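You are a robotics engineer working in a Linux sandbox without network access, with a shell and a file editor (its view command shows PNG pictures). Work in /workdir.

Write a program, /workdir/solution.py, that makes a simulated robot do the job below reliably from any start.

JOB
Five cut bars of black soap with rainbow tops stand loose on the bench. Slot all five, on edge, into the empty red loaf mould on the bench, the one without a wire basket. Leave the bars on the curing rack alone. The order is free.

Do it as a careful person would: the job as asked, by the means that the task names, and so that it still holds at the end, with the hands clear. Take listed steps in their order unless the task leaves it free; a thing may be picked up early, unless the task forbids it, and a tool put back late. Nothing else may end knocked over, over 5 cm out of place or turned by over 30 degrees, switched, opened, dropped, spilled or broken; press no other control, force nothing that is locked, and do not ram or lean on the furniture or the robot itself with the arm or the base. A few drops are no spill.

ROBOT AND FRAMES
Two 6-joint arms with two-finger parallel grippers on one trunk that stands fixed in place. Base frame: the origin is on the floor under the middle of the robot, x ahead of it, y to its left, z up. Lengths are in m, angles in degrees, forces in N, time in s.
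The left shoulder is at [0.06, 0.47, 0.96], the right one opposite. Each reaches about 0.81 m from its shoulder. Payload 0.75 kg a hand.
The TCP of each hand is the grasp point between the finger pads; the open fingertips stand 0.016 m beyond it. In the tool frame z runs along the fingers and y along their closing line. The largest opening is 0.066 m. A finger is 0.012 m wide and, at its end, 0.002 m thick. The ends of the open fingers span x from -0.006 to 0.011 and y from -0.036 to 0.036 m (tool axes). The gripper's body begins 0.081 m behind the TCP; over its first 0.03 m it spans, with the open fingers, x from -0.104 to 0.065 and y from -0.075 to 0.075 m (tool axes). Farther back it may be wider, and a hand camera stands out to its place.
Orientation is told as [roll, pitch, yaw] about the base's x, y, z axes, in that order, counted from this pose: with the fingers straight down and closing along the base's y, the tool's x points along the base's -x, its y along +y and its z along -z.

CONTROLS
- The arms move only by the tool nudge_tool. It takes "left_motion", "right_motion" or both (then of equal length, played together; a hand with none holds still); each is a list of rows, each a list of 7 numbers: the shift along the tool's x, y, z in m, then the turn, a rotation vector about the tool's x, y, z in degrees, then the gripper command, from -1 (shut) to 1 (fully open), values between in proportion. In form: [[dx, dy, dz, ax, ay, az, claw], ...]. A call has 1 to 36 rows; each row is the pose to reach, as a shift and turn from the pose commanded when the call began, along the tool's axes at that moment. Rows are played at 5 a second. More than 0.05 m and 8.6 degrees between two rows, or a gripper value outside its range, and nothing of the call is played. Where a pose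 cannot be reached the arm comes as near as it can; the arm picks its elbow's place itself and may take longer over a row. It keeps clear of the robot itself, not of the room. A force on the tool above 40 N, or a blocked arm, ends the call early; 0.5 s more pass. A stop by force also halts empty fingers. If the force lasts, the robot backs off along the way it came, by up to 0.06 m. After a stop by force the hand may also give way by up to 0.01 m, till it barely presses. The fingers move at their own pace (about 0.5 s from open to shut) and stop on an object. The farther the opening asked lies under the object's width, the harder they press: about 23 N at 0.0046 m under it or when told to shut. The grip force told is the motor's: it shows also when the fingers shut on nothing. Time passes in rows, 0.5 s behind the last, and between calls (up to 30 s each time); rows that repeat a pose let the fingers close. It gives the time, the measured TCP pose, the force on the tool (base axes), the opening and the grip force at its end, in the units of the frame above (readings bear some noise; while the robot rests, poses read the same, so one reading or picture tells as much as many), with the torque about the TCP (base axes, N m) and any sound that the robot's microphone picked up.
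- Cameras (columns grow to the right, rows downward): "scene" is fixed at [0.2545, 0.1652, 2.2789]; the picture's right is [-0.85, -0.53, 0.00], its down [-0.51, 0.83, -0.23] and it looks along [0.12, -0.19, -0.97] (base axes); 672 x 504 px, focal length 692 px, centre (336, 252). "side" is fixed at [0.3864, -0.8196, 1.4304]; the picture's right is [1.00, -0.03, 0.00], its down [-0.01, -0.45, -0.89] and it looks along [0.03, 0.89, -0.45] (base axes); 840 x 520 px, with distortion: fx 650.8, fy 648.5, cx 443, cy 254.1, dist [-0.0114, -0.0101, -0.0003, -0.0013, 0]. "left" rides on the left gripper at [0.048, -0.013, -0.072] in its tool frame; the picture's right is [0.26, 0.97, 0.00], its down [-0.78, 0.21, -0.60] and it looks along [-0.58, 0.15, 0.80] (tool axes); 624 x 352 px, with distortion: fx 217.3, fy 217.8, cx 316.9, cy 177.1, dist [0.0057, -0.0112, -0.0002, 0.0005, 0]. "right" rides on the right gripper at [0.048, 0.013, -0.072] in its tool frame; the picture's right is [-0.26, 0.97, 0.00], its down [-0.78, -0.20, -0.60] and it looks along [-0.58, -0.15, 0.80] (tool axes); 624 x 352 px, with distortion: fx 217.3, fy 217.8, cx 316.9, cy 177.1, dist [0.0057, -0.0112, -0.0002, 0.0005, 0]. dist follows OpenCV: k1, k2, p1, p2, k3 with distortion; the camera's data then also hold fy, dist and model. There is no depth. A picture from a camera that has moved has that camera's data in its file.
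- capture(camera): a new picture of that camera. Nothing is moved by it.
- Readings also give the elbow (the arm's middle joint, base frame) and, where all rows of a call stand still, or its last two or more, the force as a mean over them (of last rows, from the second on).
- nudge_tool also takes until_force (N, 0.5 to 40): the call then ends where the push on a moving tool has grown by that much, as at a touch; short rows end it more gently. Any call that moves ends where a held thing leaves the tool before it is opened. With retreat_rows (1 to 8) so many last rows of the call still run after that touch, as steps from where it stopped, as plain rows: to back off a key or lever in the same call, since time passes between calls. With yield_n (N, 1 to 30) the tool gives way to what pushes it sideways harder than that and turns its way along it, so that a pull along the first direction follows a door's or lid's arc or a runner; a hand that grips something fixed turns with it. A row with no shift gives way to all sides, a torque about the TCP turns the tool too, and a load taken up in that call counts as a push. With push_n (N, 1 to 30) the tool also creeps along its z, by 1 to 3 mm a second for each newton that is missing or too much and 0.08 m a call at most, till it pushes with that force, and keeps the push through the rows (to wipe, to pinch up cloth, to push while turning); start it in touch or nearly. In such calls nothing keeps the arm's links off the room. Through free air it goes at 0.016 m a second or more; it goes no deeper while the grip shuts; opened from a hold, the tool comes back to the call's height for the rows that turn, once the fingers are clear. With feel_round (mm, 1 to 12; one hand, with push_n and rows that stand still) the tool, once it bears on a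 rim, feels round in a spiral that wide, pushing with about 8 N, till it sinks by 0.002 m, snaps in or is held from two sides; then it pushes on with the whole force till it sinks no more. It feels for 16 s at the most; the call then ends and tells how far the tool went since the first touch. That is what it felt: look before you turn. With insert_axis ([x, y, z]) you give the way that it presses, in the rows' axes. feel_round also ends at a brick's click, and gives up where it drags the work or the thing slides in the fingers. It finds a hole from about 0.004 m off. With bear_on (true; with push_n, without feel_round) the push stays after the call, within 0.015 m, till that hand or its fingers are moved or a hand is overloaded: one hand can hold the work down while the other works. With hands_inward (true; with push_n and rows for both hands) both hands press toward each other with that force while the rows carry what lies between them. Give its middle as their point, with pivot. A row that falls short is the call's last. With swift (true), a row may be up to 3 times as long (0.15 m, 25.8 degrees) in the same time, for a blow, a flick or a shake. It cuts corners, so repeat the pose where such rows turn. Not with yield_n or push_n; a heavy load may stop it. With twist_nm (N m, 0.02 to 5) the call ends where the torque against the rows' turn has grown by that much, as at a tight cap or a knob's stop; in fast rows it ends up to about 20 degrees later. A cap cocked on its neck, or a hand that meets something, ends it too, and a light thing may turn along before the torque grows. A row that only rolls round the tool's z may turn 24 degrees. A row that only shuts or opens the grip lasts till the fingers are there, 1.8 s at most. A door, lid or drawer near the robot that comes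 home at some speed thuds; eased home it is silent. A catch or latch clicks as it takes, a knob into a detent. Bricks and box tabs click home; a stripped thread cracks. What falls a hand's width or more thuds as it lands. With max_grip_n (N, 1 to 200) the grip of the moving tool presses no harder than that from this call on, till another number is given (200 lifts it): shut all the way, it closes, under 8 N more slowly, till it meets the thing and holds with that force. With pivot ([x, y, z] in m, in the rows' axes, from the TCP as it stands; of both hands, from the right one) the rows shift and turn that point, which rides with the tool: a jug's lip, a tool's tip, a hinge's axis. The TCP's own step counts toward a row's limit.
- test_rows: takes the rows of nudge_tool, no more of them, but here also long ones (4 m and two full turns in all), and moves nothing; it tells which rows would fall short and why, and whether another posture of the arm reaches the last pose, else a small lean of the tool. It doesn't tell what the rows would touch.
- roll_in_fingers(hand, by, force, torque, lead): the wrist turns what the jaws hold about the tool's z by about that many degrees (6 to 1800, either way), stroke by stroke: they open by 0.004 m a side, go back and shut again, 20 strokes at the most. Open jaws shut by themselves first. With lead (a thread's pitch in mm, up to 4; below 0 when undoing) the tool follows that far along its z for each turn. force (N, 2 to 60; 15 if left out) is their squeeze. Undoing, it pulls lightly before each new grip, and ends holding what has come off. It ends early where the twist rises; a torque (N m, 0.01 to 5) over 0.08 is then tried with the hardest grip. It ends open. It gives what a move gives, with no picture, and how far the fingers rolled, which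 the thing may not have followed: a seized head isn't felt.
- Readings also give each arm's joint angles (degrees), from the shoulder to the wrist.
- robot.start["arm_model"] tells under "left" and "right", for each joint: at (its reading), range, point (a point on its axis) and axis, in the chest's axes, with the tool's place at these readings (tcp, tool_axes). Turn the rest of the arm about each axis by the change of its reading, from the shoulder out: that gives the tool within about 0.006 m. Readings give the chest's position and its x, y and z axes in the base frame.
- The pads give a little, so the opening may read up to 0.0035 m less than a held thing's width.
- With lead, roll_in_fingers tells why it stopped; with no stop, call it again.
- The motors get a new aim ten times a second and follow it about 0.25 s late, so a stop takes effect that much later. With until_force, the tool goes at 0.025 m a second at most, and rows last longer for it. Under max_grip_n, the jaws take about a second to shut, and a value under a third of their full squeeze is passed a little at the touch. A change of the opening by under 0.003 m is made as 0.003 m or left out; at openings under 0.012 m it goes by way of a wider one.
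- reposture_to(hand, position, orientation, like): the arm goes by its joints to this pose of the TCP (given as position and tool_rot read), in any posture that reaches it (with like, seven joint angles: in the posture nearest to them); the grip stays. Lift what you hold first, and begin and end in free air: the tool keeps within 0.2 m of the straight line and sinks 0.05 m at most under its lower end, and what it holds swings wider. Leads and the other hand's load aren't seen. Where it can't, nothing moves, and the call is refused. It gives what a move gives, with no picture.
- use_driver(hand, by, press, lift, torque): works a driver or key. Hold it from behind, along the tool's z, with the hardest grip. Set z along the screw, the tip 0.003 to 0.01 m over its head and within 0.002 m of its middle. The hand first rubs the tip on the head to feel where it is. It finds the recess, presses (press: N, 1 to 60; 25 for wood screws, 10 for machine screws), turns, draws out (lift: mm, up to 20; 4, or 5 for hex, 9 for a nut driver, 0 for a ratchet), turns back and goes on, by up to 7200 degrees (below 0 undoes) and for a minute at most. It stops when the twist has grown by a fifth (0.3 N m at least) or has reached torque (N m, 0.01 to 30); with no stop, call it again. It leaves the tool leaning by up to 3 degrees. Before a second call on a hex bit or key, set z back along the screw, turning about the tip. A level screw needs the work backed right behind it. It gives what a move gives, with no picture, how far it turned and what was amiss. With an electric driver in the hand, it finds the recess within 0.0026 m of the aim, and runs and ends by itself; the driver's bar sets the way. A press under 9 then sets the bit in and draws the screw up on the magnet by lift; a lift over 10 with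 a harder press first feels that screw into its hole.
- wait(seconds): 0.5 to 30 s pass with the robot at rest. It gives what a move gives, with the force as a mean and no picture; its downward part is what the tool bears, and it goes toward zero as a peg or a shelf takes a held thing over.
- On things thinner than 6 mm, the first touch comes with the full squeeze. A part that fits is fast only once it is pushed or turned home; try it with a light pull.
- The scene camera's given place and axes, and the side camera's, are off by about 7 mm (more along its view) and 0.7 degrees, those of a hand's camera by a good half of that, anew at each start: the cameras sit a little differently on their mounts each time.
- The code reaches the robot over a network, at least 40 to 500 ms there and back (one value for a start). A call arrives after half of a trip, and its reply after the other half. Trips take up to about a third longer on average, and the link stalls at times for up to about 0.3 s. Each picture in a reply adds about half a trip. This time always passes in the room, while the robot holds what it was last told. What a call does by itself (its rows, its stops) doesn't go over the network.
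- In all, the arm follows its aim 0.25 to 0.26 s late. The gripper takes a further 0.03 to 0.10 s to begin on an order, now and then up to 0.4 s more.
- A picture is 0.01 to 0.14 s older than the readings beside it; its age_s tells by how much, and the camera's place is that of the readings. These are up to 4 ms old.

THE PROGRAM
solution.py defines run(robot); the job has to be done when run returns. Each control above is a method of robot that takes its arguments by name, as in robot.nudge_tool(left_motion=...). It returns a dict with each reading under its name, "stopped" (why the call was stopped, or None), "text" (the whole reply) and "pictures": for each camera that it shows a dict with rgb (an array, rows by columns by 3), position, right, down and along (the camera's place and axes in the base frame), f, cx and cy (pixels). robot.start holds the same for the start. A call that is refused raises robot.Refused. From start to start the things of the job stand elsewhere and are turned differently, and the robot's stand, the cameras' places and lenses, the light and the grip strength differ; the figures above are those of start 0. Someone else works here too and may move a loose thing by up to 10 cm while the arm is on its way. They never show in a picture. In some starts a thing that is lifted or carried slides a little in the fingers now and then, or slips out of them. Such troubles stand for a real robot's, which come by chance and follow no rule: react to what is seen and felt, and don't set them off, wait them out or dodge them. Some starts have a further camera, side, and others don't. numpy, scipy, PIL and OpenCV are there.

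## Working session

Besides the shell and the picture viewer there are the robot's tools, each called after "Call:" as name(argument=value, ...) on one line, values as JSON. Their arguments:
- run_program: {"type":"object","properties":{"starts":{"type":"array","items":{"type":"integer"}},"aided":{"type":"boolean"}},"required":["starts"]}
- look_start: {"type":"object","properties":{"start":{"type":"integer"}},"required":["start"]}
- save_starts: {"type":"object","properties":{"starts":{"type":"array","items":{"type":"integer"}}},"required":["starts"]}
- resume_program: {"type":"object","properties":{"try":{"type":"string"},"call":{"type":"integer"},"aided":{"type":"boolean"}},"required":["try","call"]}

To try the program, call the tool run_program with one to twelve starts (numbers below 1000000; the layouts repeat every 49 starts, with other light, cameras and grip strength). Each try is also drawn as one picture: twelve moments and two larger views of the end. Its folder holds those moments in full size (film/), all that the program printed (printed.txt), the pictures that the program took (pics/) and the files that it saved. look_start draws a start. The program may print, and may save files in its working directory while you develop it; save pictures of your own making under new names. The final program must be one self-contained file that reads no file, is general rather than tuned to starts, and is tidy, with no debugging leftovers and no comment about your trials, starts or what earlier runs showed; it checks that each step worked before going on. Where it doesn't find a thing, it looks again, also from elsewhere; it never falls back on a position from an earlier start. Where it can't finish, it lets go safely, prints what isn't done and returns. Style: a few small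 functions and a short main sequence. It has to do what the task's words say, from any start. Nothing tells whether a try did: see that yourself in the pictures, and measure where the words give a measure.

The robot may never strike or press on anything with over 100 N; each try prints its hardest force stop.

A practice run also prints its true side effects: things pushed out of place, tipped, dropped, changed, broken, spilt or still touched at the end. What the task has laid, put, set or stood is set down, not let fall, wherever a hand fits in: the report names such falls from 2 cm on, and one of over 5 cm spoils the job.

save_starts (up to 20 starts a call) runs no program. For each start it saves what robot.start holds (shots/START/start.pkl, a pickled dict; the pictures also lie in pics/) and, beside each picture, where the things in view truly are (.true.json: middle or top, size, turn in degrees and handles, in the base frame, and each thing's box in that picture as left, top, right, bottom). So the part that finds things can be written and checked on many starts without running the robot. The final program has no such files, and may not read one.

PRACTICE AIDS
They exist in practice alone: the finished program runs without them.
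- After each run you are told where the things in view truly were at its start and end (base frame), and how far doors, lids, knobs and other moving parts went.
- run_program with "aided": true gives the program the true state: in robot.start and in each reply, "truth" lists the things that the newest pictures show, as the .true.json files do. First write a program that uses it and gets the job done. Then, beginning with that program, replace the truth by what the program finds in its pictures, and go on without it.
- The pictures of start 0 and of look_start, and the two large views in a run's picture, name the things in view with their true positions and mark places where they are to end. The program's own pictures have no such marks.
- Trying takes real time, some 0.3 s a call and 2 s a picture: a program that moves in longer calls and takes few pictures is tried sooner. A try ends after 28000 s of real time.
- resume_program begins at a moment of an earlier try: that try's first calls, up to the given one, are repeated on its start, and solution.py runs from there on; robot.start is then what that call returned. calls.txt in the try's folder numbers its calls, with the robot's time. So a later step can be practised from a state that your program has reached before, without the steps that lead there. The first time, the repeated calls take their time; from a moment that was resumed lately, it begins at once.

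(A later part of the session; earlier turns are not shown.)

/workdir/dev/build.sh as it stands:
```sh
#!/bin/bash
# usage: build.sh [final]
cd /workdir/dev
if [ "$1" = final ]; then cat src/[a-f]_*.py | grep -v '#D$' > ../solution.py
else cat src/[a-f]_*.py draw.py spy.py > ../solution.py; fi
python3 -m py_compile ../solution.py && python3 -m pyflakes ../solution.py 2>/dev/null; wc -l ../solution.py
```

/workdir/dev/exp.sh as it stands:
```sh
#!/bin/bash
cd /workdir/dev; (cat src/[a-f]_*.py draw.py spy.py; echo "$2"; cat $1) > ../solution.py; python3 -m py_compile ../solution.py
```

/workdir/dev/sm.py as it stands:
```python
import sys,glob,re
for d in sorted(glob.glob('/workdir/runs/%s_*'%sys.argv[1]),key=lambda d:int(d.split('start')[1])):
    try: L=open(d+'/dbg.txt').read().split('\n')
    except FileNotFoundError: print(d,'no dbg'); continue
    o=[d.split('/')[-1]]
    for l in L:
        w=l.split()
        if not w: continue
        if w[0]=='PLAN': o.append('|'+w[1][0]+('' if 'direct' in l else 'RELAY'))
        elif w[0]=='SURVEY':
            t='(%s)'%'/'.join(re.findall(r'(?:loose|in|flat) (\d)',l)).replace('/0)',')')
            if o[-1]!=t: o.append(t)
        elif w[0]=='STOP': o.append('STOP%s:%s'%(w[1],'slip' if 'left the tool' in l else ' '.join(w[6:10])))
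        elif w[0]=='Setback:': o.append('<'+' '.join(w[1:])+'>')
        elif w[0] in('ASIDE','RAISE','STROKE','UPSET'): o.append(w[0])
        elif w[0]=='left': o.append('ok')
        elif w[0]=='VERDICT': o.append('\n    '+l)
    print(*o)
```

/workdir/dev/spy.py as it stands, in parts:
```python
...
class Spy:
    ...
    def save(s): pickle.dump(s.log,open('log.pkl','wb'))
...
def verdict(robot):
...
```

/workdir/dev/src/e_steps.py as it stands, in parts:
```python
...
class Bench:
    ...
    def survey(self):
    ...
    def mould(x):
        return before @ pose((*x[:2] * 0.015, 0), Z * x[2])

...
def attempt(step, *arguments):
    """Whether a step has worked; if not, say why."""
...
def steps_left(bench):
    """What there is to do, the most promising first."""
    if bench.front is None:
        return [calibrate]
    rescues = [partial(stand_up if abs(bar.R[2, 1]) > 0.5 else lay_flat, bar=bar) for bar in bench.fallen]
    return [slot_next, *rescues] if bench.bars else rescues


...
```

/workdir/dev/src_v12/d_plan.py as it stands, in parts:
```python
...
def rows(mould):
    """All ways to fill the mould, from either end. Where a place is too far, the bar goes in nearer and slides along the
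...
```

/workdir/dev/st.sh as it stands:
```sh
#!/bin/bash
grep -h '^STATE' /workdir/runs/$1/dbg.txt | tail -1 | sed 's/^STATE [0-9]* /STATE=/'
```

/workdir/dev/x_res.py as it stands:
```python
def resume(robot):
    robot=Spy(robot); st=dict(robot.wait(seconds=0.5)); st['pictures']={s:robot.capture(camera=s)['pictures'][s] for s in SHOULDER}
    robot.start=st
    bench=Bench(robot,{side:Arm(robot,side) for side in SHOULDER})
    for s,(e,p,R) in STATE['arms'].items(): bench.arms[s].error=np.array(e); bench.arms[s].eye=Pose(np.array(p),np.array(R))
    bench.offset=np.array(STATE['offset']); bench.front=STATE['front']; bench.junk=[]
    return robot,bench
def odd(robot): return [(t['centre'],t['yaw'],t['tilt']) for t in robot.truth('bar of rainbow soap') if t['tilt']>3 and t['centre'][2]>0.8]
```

Call:
run_program(starts=[1021,151,171,180,1025,1041,184,153], aided=true)

```text
start 1021: the program ran to its end; ended at 480 s after 229 calls; force stops 0; side effects: none; picture: runs/058_start1021/film.png
truly, at the start (base frame, m): bar of rainbow soap middle [0.423, 0.043, 0.936], turned -158.0 degrees; spare mould top [0.435, -0.05, 0.906], turned 0.0 degrees; bar of rainbow soap middle [0.379, -0.144, 0.936], turned 20.0 degrees; bar of rainbow soap middle [0.408, 0.165, 0.936], turned 50.0 degrees; bar of rainbow soap middle [0.428, -0.319, 0.936], turned 106.0 degrees; bar of rainbow soap middle [0.549, -0.221, 0.936], turned -34.0 degrees; empty loaf mould middle [0.435, -0.05, 0.947], turned 0.0 degrees; pink spatula spoon middle [0.612, 0.208, 0.904], turned -47.0 degrees
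truly, at the end (base frame, m): bar of rainbow soap middle [0.338, -0.05, 0.942], turned -91.0 degrees; spare mould top [0.435, -0.05, 0.906], turned 0.0 degrees; bar of rainbow soap middle [0.502, -0.05, 0.942], turned 89.0 degrees; bar of rainbow soap middle [0.429, -0.05, 0.942], turned 90.0 degrees; bar of rainbow soap middle [0.389, -0.05, 0.942], turned -90.0 degrees; bar of rainbow soap middle [0.46, -0.05, 0.942], turned 90.0 degrees; lid middle [0.35, -1.055, 1.106], turned -110.0 degrees; soap trimming middle [0.423, -0.874, 0.906], turned -18.0 degrees; soap trimming middle [0.453, -0.831, 0.904], turned -65.0 degrees; washing-up liquid middle [0.35, -1.055, 1.006], turned -110.0 degrees; soap trimming middle [0.451, -0.917, 0.904], turned 29.0 degrees; soap trimming middle [0.418, -0.963, 0.905], turned 76.0 degrees
truly, parts that move: top left drawer unit drawer slides from 0 (shut) to 475 (open) mm: 0 at the start, 0 to 0 on the way, 0 at the end; kitchen scale tare button slides from 0 (shut) to 2 (open) mm: -0 at the start, -0 to -0 on the way, -0 at the end; dial turns from 0 (shut) to 355 (open) degrees: 0 at the start, 0 to 0 on the way, 0 at the end; top right drawer unit drawer slides from 0 (shut) to 475 (open) mm: 0 at the start, 0 to 0 on the way, 0 at the end; microwave door turns from 0 (shut) to 100 (open) degrees: 0 at the start, 0 to 0 on the way, 0 at the end
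All five bars are on edge in the mould.

start 151: the program ran to its end; ended at 635 s after 278 calls; force stops 1, the hardest at 40 N; side effects: none; picture: runs/058_start151/film.png
truly, at the start (base frame, m): bar of rainbow soap middle [0.247, 0.268, 0.936], turned 127.0 degrees; spare mould top [0.414, 0.039, 0.906], turned 0.0 degrees; bar of rainbow soap middle [0.364, -0.122, 0.936], turned -107.0 degrees; bar of rainbow soap middle [0.386, 0.184, 0.936], turned 130.0 degrees; bar of rainbow soap middle [0.281, -0.291, 0.936], turned 98.0 degrees; bar of rainbow soap middle [0.518, -0.129, 0.936], turned 53.0 degrees; empty loaf mould middle [0.414, 0.039, 0.947], turned 0.0 degrees; pink spatula spoon middle [0.562, 0.258, 0.904], turned -47.0 degrees; kitchen scale tare button middle [0.574, 0.37, 0.919], slid to -0.0 (shut 0.0, open 0.002)
truly, at the end (base frame, m): bar of rainbow soap middle [0.317, 0.058, 0.942], turned 85.0 degrees; spare mould top [0.412, 0.05, 0.906], turned -5.0 degrees; bar of rainbow soap middle [0.365, 0.054, 0.942], turned -95.0 degrees; bar of rainbow soap middle [0.488, 0.044, 0.942], turned 85.0 degrees; bar of rainbow soap middle [0.445, 0.048, 0.942], turned -95.0 degrees; bar of rainbow soap middle [0.406, 0.051, 0.942], turned 85.0 degrees; batch card middle [0.305, 0.995, 0.9], turned 0.0 degrees; rubber stamp middle [0.44, 0.995, 0.939], turned -90.0 degrees
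truly, parts that move: kitchen scale tare button slides from 0 (shut) to 2 (open) mm: -0 at the start, -0 to -0 on the way, -0 at the end; top left drawer unit drawer slides from 0 (shut) to 475 (open) mm: 0 at the start, 0 to 0 on the way, 0 at the end; microwave door turns from 0 (shut) to 100 (open) degrees: 0 at the start, 0 to 0 on the way, 0 at the end; key of the stick blender slides from 0 (shut) to 3 (open) mm: -0 at the start, -0 to -0 on the way, -0 at the end; dial turns from 0 (shut) to 355 (open) degrees: 0 at the start, 0 to 0 on the way, 0 at the end
All five bars are on edge in the mould.

start 171: the program ran to its end; ended at 473 s after 230 calls; force stops 0; side effects: none; picture: runs/058_start171/film.png
truly, at the start (base frame, m): bar of rainbow soap middle [0.319, 0.28, 0.936], turned 143.0 degrees; spare mould top [0.357, 0.01, 0.906], turned -6.0 degrees; bar of rainbow soap middle [0.254, -0.149, 0.936], turned -17.0 degrees; bar of rainbow soap middle [0.326, 0.133, 0.936], turned 39.0 degrees; bar of rainbow soap middle [0.317, -0.269, 0.936], turned -105.0 degrees; bar of rainbow soap middle [0.562, -0.201, 0.936], turned 106.0 degrees; empty loaf mould middle [0.357, 0.01, 0.947], turned -6.0 degrees; pink spatula spoon middle [0.562, 0.258, 0.904], turned -47.0 degrees; cup of green batter middle [0.67, -0.325, 0.95], turned -80.0 degrees
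truly, at the end (base frame, m): bar of rainbow soap middle [0.315, 0.038, 0.942], turned -101.0 degrees; bar of rainbow soap middle [0.364, 0.028, 0.942], turned 79.0 degrees; bar of rainbow soap middle [0.266, 0.047, 0.942], turned 79.0 degrees; bar of rainbow soap middle [0.405, 0.02, 0.942], turned -101.0 degrees; bar of rainbow soap middle [0.452, 0.01, 0.942], turned 79.0 degrees; soap trimming middle [0.373, -0.824, 0.906], turned -18.0 degrees; soap trimming middle [0.402, -0.781, 0.904], turned -65.0 degrees; batch card middle [0.305, 0.995, 0.9], turned 0.0 degrees; stick blender middle [0.57, 0.71, 1.07], turned -90.0 degrees; rubber stamp middle [0.44, 0.995, 0.939], turned -90.0 degrees
truly, parts that move: dial turns from 0 (shut) to 355 (open) degrees: 0 at the start, 0 to 0 on the way, 0 at the end; top left drawer unit drawer slides from 0 (shut) to 475 (open) mm: 0 at the start, 0 to 0 on the way, 0 at the end; top right drawer unit drawer slides from 0 (shut) to 475 (open) mm: 0 at the start, 0 to 0 on the way, 0 at the end; kitchen scale tare button slides from 0 (shut) to 2 (open) mm: -0 at the start, -0 to -0 on the way, -0 at the end; key of the stick blender slides from 0 (shut) to 3 (open) mm: -0 at the start, -0 to -0 on the way, -0 at the end; microwave door turns from 0 (shut) to 100 (open) degrees: 0 at the start, 0 to 0 on the way, 0 at the end
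All five bars are on edge in the mould.

start 180: the program ran to its end; ended at 506 s after 239 calls; force stops 0; side effects: none; picture: runs/058_start180/film.png
truly, at the start (base frame, m): bar of rainbow soap middle [0.344, 0.277, 0.936], turned -51.0 degrees; spare mould top [0.386, -0.044, 0.906], turned -179.0 degrees; bar of rainbow soap middle [0.258, -0.18, 0.936], turned -142.0 degrees; bar of rainbow soap middle [0.461, 0.112, 0.936], turned 115.0 degrees; bar of rainbow soap middle [0.354, -0.279, 0.936], turned -111.0 degrees; bar of rainbow soap middle [0.469, -0.186, 0.936], turned 147.0 degrees; empty loaf mould middle [0.386, -0.044, 0.947], turned -179.0 degrees; pink spatula spoon middle [0.562, 0.258, 0.904], turned -47.0 degrees
truly, at the end (base frame, m): bar of rainbow soap middle [0.288, -0.067, 0.942], turned 95.0 degrees; spare mould top [0.384, -0.058, 0.906], turned -175.0 degrees; bar of rainbow soap middle [0.46, -0.051, 0.942], turned -85.0 degrees; bar of rainbow soap middle [0.34, -0.062, 0.942], turned 95.0 degrees; bar of rainbow soap middle [0.42, -0.054, 0.942], turned -85.0 degrees; bar of rainbow soap middle [0.379, -0.058, 0.942], turned -85.0 degrees; soap trimming middle [0.373, -0.824, 0.906], turned -18.0 degrees; washing-up liquid middle [0.3, -1.005, 1.006], turned -110.0 degrees; soap trimming middle [0.403, -0.781, 0.904], turned -65.0 degrees; soap trimming middle [0.368, -0.913, 0.905], turned 76.0 degrees; soap trimming middle [0.401, -0.867, 0.904], turned 29.0 degrees; batch card middle [0.305, 0.995, 0.9], turned 0.0 degrees; key of the stick blender middle [0.545, 0.71, 1.208], slid to -0.0 (shut 0.0, open 0.003); stick blender middle [0.57, 0.71, 1.07], turned -90.0 degrees; rubber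 stamp middle [0.44, 0.995, 0.939], turned -90.0 degrees; sponge middle [0.555, -0.74, 0.916]
truly, parts that move: key of the stick blender slides from 0 (shut) to 3 (open) mm: -0 at the start, -0 to -0 on the way, -0 at the end; dial turns from 0 (shut) to 355 (open) degrees: 0 at the start, 0 to 0 on the way, 0 at the end; kitchen scale tare button slides from 0 (shut) to 2 (open) mm: -0 at the start, -0 to -0 on the way, -0 at the end; microwave door turns from 0 (shut) to 100 (open) degrees: 0 at the start, 0 to 0 on the way, 0 at the end; top right drawer unit drawer slides from 0 (shut) to 475 (open) mm: 0 at the start, 0 to 0 on the way, 0 at the end; trigger of the thermometer slides from 0 (shut) to 5 (open) mm: -0 at the start, -0 to -0 on the way, -0 at the end
All five bars are on edge in the mould.

start 1025: the program ran to its end; ended at 680 s after 282 calls; force stops 0; side effects: none; picture: runs/058_start1025/film.png
truly, at the start (base frame, m): bar of rainbow soap middle [0.263, 0.252, 0.936], turned -158.0 degrees; spare mould top [0.417, -0.024, 0.906], turned -7.0 degrees; bar of rainbow soap middle [0.306, -0.173, 0.936], turned -105.0 degrees; bar of rainbow soap middle [0.428, 0.188, 0.936], turned 124.0 degrees; bar of rainbow soap middle [0.41, -0.127, 0.936], turned -175.0 degrees; bar of rainbow soap middle [0.492, -0.209, 0.936], turned -38.0 degrees; empty loaf mould middle [0.417, -0.024, 0.947], turned -7.0 degrees; pink spatula spoon middle [0.562, 0.208, 0.904], turned -47.0 degrees; kitchen scale tare button middle [0.574, 0.32, 0.919], slid to -0.0 (shut 0.0, open 0.002)
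truly, at the end (base frame, m): bar of rainbow soap middle [0.374, 0.0, 0.942], turned 77.0 degrees; bar of rainbow soap middle [0.481, -0.024, 0.942], turned -102.0 degrees; bar of rainbow soap middle [0.325, 0.01, 0.942], turned 77.0 degrees; bar of rainbow soap middle [0.443, -0.015, 0.942], turned -102.0 degrees; bar of rainbow soap middle [0.412, -0.008, 0.942], turned 78.0 degrees; batch card middle [0.305, 0.945, 0.9], turned 0.0 degrees; rubber stamp middle [0.44, 0.945, 0.939], turned -90.0 degrees; key of the stick blender middle [0.545, 0.66, 1.208], slid to -0.0 (shut 0.0, open 0.003); stick blender middle [0.57, 0.66, 1.07], turned -90.0 degrees; ink pad middle [0.51, 0.94, 0.906], turned -90.0 degrees
truly, parts that move: kitchen scale tare button slides from 0 (shut) to 2 (open) mm: -0 at the start, -0 to -0 on the way, -0 at the end; key of the stick blender slides from 0 (shut) to 3 (open) mm: -0 at the start, -0 to -0 on the way, -0 at the end; dial turns from 0 (shut) to 355 (open) degrees: 0 at the start, 0 to 0 on the way, 0 at the end; microwave door turns from 0 (shut) to 100 (open) degrees: 0 at the start, 0 to 0 on the way, 0 at the end; trigger of the thermometer slides from 0 (shut) to 5 (open) mm: -0 at the start, -0 to -0 on the way, -0 at the end; hot plate stir dial turns from 0 (shut) to 180 (open) degrees: 0 at the start, 0 to 0 on the way, 0 at the end
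All five bars are on edge in the mould.

start 1041: the program ran to its end; ended at 416 s after 214 calls; force stops 0; side effects: none; picture: runs/058_start1041/film.png
truly, at the start (base frame, m): bar of rainbow soap middle [0.313, 0.348, 0.936], turned -4.0 degrees; spare mould top [0.4, 0.061, 0.906], turned -4.0 degrees; bar of rainbow soap middle [0.337, -0.084, 0.936], turned 167.0 degrees; bar of rainbow soap middle [0.271, 0.264, 0.936], turned -52.0 degrees; bar of rainbow soap middle [0.349, -0.266, 0.936], turned 64.0 degrees; bar of rainbow soap middle [0.464, -0.06, 0.936], turned 55.0 degrees; empty loaf mould middle [0.4, 0.061, 0.947], turned -4.0 degrees; pink spatula spoon middle [0.562, 0.308, 0.904], turned -47.0 degrees
truly, at the end (base frame, m): bar of rainbow soap middle [0.495, 0.056, 0.942], turned 87.0 degrees; spare mould top [0.4, 0.061, 0.906], turned -3.0 degrees; bar of rainbow soap middle [0.402, 0.06, 0.942], turned -93.0 degrees; bar of rainbow soap middle [0.448, 0.058, 0.942], turned 87.0 degrees; bar of rainbow soap middle [0.305, 0.065, 0.942], turned -93.0 degrees; bar of rainbow soap middle [0.356, 0.062, 0.942], turned 87.0 degrees; soap trimming middle [0.373, -0.774, 0.906], turned -18.0 degrees; soap trimming middle [0.403, -0.731, 0.904], turned -65.0 degrees; key of the stick blender middle [0.545, 0.76, 1.208], slid to -0.0 (shut 0.0, open 0.003); batch card middle [0.305, 1.045, 0.9], turned 0.0 degrees; stick blender middle [0.57, 0.76, 1.07], turned -90.0 degrees; sponge middle [0.555, -0.69, 0.916]; rubber stamp middle [0.44, 1.045, 0.939], turned -90.0 degrees
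truly, parts that move: key of the stick blender slides from 0 (shut) to 3 (open) mm: -0 at the start, -0 to -0 on the way, -0 at the end; dial turns from 0 (shut) to 355 (open) degrees: 0 at the start, 0 to 0 on the way, 0 at the end; kitchen scale tare button slides from 0 (shut) to 2 (open) mm: -0 at the start, -0 to -0 on the way, -0 at the end; microwave door turns from 0 (shut) to 100 (open) degrees: 0 at the start, 0 to 0 on the way, 0 at the end; top left drawer unit drawer slides from 0 (shut) to 475 (open) mm: 0 at the start, 0 to 0 on the way, 0 at the end
All five bars are on edge in the mould.

start 184: the program ran to its end; ended at 577 s after 248 calls; force stops 0; side effects: none; picture: runs/058_start184/film.png
truly, at the start (base frame, m): bar of rainbow soap middle [0.411, 0.236, 0.936], turned -143.0 degrees; spare mould top [0.35, 0.052, 0.906], turned -177.0 degrees; bar of rainbow soap middle [0.356, -0.176, 0.936], turned 46.0 degrees; bar of rainbow soap middle [0.353, 0.338, 0.936], turned -31.0 degrees; bar of rainbow soap middle [0.349, -0.093, 0.936], turned -178.0 degrees; bar of rainbow soap middle [0.523, -0.056, 0.936], turned -161.0 degrees; empty loaf mould middle [0.35, 0.052, 0.947], turned -177.0 degrees; pink spatula spoon middle [0.562, 0.358, 0.904], turned -47.0 degrees; wire basket middle [0.714, 0.102, 0.957], turned -79.0 degrees; rainbow soap loaf middle [0.715, 0.1, 0.952]; loaf mould middle [0.715, 0.1, 0.953], turned -79.0 degrees
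truly, at the end (base frame, m): bar of rainbow soap middle [0.441, 0.068, 0.942], turned 89.0 degrees; spare mould top [0.348, 0.069, 0.906], turned 180.0 degrees; bar of rainbow soap middle [0.303, 0.069, 0.942], turned 90.0 degrees; bar of rainbow soap middle [0.396, 0.069, 0.942], turned 90.0 degrees; bar of rainbow soap middle [0.254, 0.07, 0.942], turned -91.0 degrees; bar of rainbow soap middle [0.348, 0.069, 0.942], turned -90.0 degrees; lid middle [0.3, -0.905, 1.106], turned -110.0 degrees; washing-up liquid middle [0.3, -0.905, 1.006], turned -110.0 degrees; soap trimming middle [0.373, -0.724, 0.906], turned -18.0 degrees; soap trimming middle [0.368, -0.813, 0.905], turned 76.0 degrees; soap trimming middle [0.401, -0.767, 0.904], turned 29.0 degrees; soap trimming middle [0.403, -0.681, 0.904], turned -65.0 degrees
truly, parts that move: kitchen scale tare button slides from 0 (shut) to 2 (open) mm: -0 at the start, -0 to -0 on the way, -0 at the end; microwave door turns from 0 (shut) to 100 (open) degrees: 0 at the start, 0 to 0 on the way, 0 at the end; top left drawer unit drawer slides from 0 (shut) to 475 (open) mm: 0 at the start, 0 to 0 on the way, 0 at the end; dial turns from 0 (shut) to 355 (open) degrees: 0 at the start, 0 to 0 on the way, 0 at the end; microwave power dial turns from 0 (shut) to 180 (open) degrees: 180 at the start, 180 to 180 on the way, 180 at the end
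All five bars are on edge in the mould.

start 153: the program ran to its end; ended at 458 s after 227 calls; force stops 0; side effects: none; picture: runs/058_start153/film.png
truly, at the start (base frame, m): bar of rainbow soap middle [0.314, 0.175, 0.936], turned -67.0 degrees; spare mould top [0.407, 0.027, 0.906], turned 177.0 degrees; bar of rainbow soap middle [0.304, -0.145, 0.936], turned 123.0 degrees; bar of rainbow soap middle [0.34, 0.265, 0.936], turned 25.0 degrees; bar of rainbow soap middle [0.314, -0.259, 0.936], turned -13.0 degrees; bar of rainbow soap middle [0.394, -0.119, 0.936], turned -83.0 degrees; empty loaf mould middle [0.407, 0.027, 0.947], turned 177.0 degrees; pink spatula spoon middle [0.562, 0.258, 0.904], turned -47.0 degrees; kitchen scale tare button middle [0.574, 0.37, 0.919], slid to -0.0 (shut 0.0, open 0.002)
truly, at the end (base frame, m): bar of rainbow soap middle [0.43, 0.038, 0.942], turned -98.0 degrees; spare mould top [0.404, 0.041, 0.906], turned 173.0 degrees; bar of rainbow soap middle [0.358, 0.047, 0.942], turned 83.0 degrees; bar of rainbow soap middle [0.467, 0.033, 0.942], turned 83.0 degrees; bar of rainbow soap middle [0.392, 0.043, 0.942], turned -97.0 degrees; bar of rainbow soap middle [0.311, 0.053, 0.942], turned -98.0 degrees; batch card middle [0.305, 0.995, 0.9], turned 0.0 degrees
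truly, parts that move: kitchen scale tare button slides from 0 (shut) to 2 (open) mm: -0 at the start, -0 to -0 on the way, -0 at the end; microwave door turns from 0 (shut) to 100 (open) degrees: 0 at the start, 0 to 0 on the way, 0 at the end; top right drawer unit drawer slides from 0 (shut) to 475 (open) mm: 0 at the start, 0 to 0 on the way, 0 at the end; key of the stick blender slides from 0 (shut) to 3 (open) mm: -0 at the start, -0 to -0 on the way, -0 at the end; dial turns from 0 (shut) to 355 (open) degrees: 0 at the start, 0 to 0 on the way, 0 at the end
All five bars are on edge in the mould.
```

```bash
cd /workdir; python3 dev/sm.py 058 | cut -c1-700; cd dev; cp -r src src_v13; cat x_res.py > x_cont.py; cat >> x_cont.py <<'E'
def run(robot):
    robot,bench=resume(robot); bench.placed=PLACED; bench.survey(); bench.home=bench.mould.p; setbacks=0
    bench.slots=rows(bench.mould)[0].slots[-1:]
    for rounds_left in reversed(range(14)):
        if attempt(clear_and_look, bench):
            steps = steps_left(bench)
            if not steps or not rounds_left or setbacks >= 8: break
            setbacks = 0 if attempt(steps[setbacks // 2 % len(steps)], bench) else setbacks + 1
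    robot.save(); verdict(robot)
E
./exp.sh x_cont.py "PLACED=4; $(./st.sh 056_start151)"
```

```text
058_start151 (5/0/0) |l ok (4/1/0) |l STOP72:slip <the bar has slipped out> (3/1/1) UPSET (3/1/1) STROKE (3/1/1) |r ok (2/2/1) |r ok (1/3/1) |r STROKE (1/3/1) |r ok (0/4/1) STROKE (0/4/1) RAISE STOP235:(left hand): the force (1/4/0) |l ok (0/5/0) 
    VERDICT in-47/0/0 in-6/0/0 in-95/0/0 in33/0/0 in76/0/0 mould moved [-2. 11.] -5.0
058_start153 (5/0/0) |l ok (4/1/0) |l ok (3/2/0) UPSET (3/2/0) STROKE (3/2/0) |r ok (2/3/0) |r ok (1/4/0) |r STROKE (1/4/0) |r ok (0/5/0) 
    VERDICT in-26/0/0 in-63/0/0 in12/0/0 in46/0/0 in93/0/0 mould moved [-3. 14.] -4.0
058_start171 (5/0/0) |r ok (4/1/0) |r ok (3/2/0) UPSET (3/2/0) STROKE (3/2/0) |r STROKE (3/2/0) |r ok (2/3/0) |l ok (1/4/0) |l ok (0/5/0) 
    VERDICT in-46/0/0 in-95/0/0 in3/0/0 in45/0/0 in93/0/0 mould moved [ 3. 18.] -5.0
058_start180 (5/0/0) |r ok (4/1/0) |r ok (3/2/0) UPSET (3/2/0) STROKE (3/2/0) |r ok (2/3/0) |l ok (1/4/0) |l STROKE (1/4/0) |l ok (0/5/0) 
    VERDICT in-36/0/0 in-76/0/0 in4/0/0 in44/0/0 in96/0/0 mould moved [ -2. -14.] 4.0
058_start184 (5/0/0) |l ok (4/1/0) |l ok (3/2/0) UPSET (3/2/0) STROKE (3/2/0) |r ok (2/3/0) |r ok (1/4/0) |r STROKE (1/4/0) |r ok (0/5/0) 
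    VERDICT in-48/0/0 in-93/0/0 in0/0/0 in44/0/0 in93/0/0 mould moved [-2. 17.] 357.0
058_start1021 (5/0/0) |r ok (4/1/0) |r ok (3/2/0) <no place> ASIDE (3/2/0) |r ok (2/3/0) |r ok (1/4/0) |l ok (0/5/0) 
    VERDICT in-45/0/0 in-6/0/0 in-96/0/0 in25/0/0 in67/0/0 mould moved [0. 0.] 0.0
058_start1025 (5/0/0) |r ok (4/1/0) |r ok (3/2/0) UPSET (3/2/0) STROKE (3/2/0) |r STROKE (3/2/0) |r ok (2/3/0) |l STOP184:slip <the bar has slipped out> (1/3/1) |l ok (0/4/1) STROKE (0/4/1) RAISE (1/4/0) |l ok (0/5/0) 
    VERDICT in-46/0/0 in-7/0/0 in-96/0/0 in24/0/0 in63/0/0 mould moved [ 2. 14.] -5.0
058_start1041 (5/0/0) |l ok (4/1/0) |l ok (3/2/0) <no place> ASIDE (3/2/0) |r ok (2/3/0) |r ok (1/4/0) |r ok (0/5/0) 
    VERDICT in-43/0/0 in-95/0/0 in2/0/0 in48/0/0 in95/0/0 mould moved [0. 0.] 1.0
```

Call:
resume_program(try="056_start151", call=218, aided=true)

```text
start 151: the program ran to its end; ended at 685 s after 85 calls; force stops 0; side effects: none; picture: runs/059_start151/film.png
truly, at the start (base frame, m): bar of rainbow soap middle [0.247, 0.268, 0.936], turned 127.0 degrees; spare mould top [0.414, 0.039, 0.906], turned 0.0 degrees; bar of rainbow soap middle [0.364, -0.122, 0.936], turned -107.0 degrees; bar of rainbow soap middle [0.386, 0.184, 0.936], turned 130.0 degrees; bar of rainbow soap middle [0.281, -0.291, 0.936], turned 98.0 degrees; bar of rainbow soap middle [0.518, -0.129, 0.936], turned 53.0 degrees; empty loaf mould middle [0.414, 0.039, 0.947], turned 0.0 degrees; pink spatula spoon middle [0.562, 0.258, 0.904], turned -47.0 degrees; kitchen scale tare button middle [0.574, 0.37, 0.919], slid to -0.0 (shut 0.0, open 0.002)
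truly, at the end (base frame, m): bar of rainbow soap middle [0.446, 0.052, 0.942], turned -96.0 degrees; spare mould top [0.41, 0.055, 0.906], turned -6.0 degrees; bar of rainbow soap middle [0.403, 0.056, 0.942], turned -96.0 degrees; bar of rainbow soap middle [0.487, 0.047, 0.942], turned 84.0 degrees; bar of rainbow soap middle [0.315, 0.065, 0.942], turned -95.0 degrees; bar of rainbow soap middle [0.363, 0.06, 0.942], turned 84.0 degrees; batch card middle [0.305, 0.995, 0.9], turned 0.0 degrees; rubber stamp middle [0.44, 0.995, 0.939], turned -90.0 degrees
truly, parts that move: kitchen scale tare button slides from 0 (shut) to 2 (open) mm: -0 at the start, -0 to -0 on the way, -0 at the end; top left drawer unit drawer slides from 0 (shut) to 475 (open) mm: 0 at the start, 0 to 0 on the way, 0 at the end; microwave door turns from 0 (shut) to 100 (open) degrees: 0 at the start, 0 to 0 on the way, 0 at the end; top right drawer unit drawer slides from 0 (shut) to 475 (open) mm: 0 at the start, 0 to 0 on the way, 0 at the end
```

```bash
cd /workdir; python3 dev/sm.py 059 | cut -c1-500; diff -r dev/src dev/src_v13 && echo same; dev/build.sh final; python3 dev/unused.py; awk 'length>130' solution.py | wc -l; grep -nE "#D|truth|print\(|open\(|pickle" solution.py; cp solution.py dev/final_060.py; md5sum solution.py; diff dev/final_049.py solution.py
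```

```text
059_start151 (0/4/1) STROKE (0/4/1) STROKE (0/4/1) RAISE (1/4/0) |r ok (0/5/0) 
    VERDICT in-47/0/0 in-7/0/0 in-95/0/0 in36/0/0 in77/0/0 mould moved  
same
1280 ../solution.py
unused def run
undefined set()
lines >135: []
0
368:def imprint(view, bar):
639:        self.held, self.imprint = self.pose.inverse() @ bar, imprint(view, bar)
650:            return 1 - imprint(view, tool @ slid(x)) @ self.imprint
1226:        print('Setback:', why)
1279:    print(f'Not done: {missing} of the bars not seen on edge in the mould.' if missing
7621bcef0b3055a4d4a27c4182acbd77  solution.py
350c350
< def find_fallen(view, centre, half, step=0.004):
---
> def find_fallen(view, centre, half, least, step=0.004):
365c365
<     return [bar for bar, score in sorted(found, key=lambda f: -f[1]) if score > 0.85 and bar.R[2, 2] < 0.5]
---
>     return [bar for bar, score in sorted(found, key=lambda f: -f[1]) if score > least and bar.R[2, 2] < 0.5]
882a883
>         self.home = None                    # where the mould stood at first
911c912,914
<             if len(self.bars) + min(len(self.slotted), self.placed) >= COUNT:
---
>                 if view is self.view:
>                     self.add_fallen(view, 1.15)
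>             if len(self.bars + self.fallen) + min(len(self.slotted), self.placed) >= COUNT:
915,918c918
<             missing = COUNT - self.placed - len(self.bars + self.fallen)
<             if missing > 0 and self.front:
<                 self.hide_solids(view)
<                 self.fallen += find_fallen(view, (self.front + 0.16, 0), (0.18, WORKPLACE[1][1]))[:missing]
---
>             self.add_fallen(view, 0.85)
920a921,926
>     def add_fallen(self, view, least):
>         missing = COUNT - self.placed - len(self.bars + self.fallen)
>         if missing > 0 and self.front:
>             self.hide_solids(view)
>             self.fallen += find_fallen(view, (self.front + 0.16, 0), (0.18, WORKPLACE[1][1]), least)[:missing]
> 
980a987
>     bench.home = mould.p
1058d1064
<         expect(placing_cost(arm.side, arm.grip, bench.mould, slot) < 25, 'the slot is out of reach with this grip')
1071c1077
<     """Look at the held bar: how deep in the mould its two ends are, and the play between the leading one and its wall."""
---
>     """Look at the held bar: how deep in the mould its two ends are, and the play between the leading one and its rim."""
1075c1081,1082
<     return DEPTH - near[2], DEPTH - far[2], HOLLOW[1] / 2 - near[0]
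---
>     overhang = (DEPTH - near[2]) * max(far[2] - near[2], 0) / BAR[0]
>     return DEPTH - near[2], DEPTH - far[2], HOLLOW[1] / 2 - near[0] - overhang
1088c1095
<         arm.move(tool(0.007, 3, play - PUSH), tool(depth, 0, play - PUSH), step=0.003, learn=0)
---
>         arm.move(tool(0.0075, 2, play - PUSH), tool(depth, -2, play - PUSH), step=0.003, learn=0)
1092c1099
<         expect(near - far < 0.012, 'the bar has caught on the rim')
---
>         expect(abs(near - far) < 0.012, 'the bar has caught on the rim')
1113c1120,1125
< def insert(bench, arm, slot):
---
> def insert(bench, arm, slot, most):
>     """Put the held bar into its slot, unless it has turned in the fingers so that this costs too much."""
>     def check_reach():
>         expect(placing_cost(arm.side, arm.grip, bench.mould, slot) < most, 'the slot is out of reach with this grip')
> 
>     check_reach()
1114a1127
>     check_reach()
1155c1168,1170
<     """Push the mould a little away from a bar that stands too close to it for a finger."""
---
>     """Push the mould a little away from a bar that stands too close to it for a finger.
> 
>     It is pushed near an end, where it slides most easily; for a bar by its middle, at each end in turn."""
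1158a1174,1177
>     wall[0] = np.copysign(max(abs(wall[0]), 0.105), wall[0] - 0.04 * (-1) ** bench.nudges)
>     spot = bench.mould(wall) - away * 0.018
>     height = 0.075 if clearance([spot], bench.solids()[1:]) > 0.015 else 0.082
>     way = np.clip(0.03 - away @ (bench.mould.p - bench.home), 0.003, 0.022)
1160c1179
<     stroke(bench, bench.mould(wall + Z * (MOULD[2] - 0.01)) - away * 0.016, away * 0.027, [])
---
>     stroke(bench, spot + Z * height, away * (0.018 + way), [])
1213a1233
>     expect(sum(bench.mishaps.values()) < 14, 'the bars do not go into the mould')
1218c1238
<     if bench.nudges < 2 and room < (0.025 if misses else 0.008):
---
>     if bench.nudges < 4 and room < (0.025 if misses else 0.008):
1225,1226c1245,1246
<     for _ in range(3 if straight else 0):
<         if arm.held and attempt(insert, bench, arm, slot):
---
>     for most in (25, 10, 10) if straight else ():
>         if arm.held and attempt(insert, bench, arm, slot, most):
```

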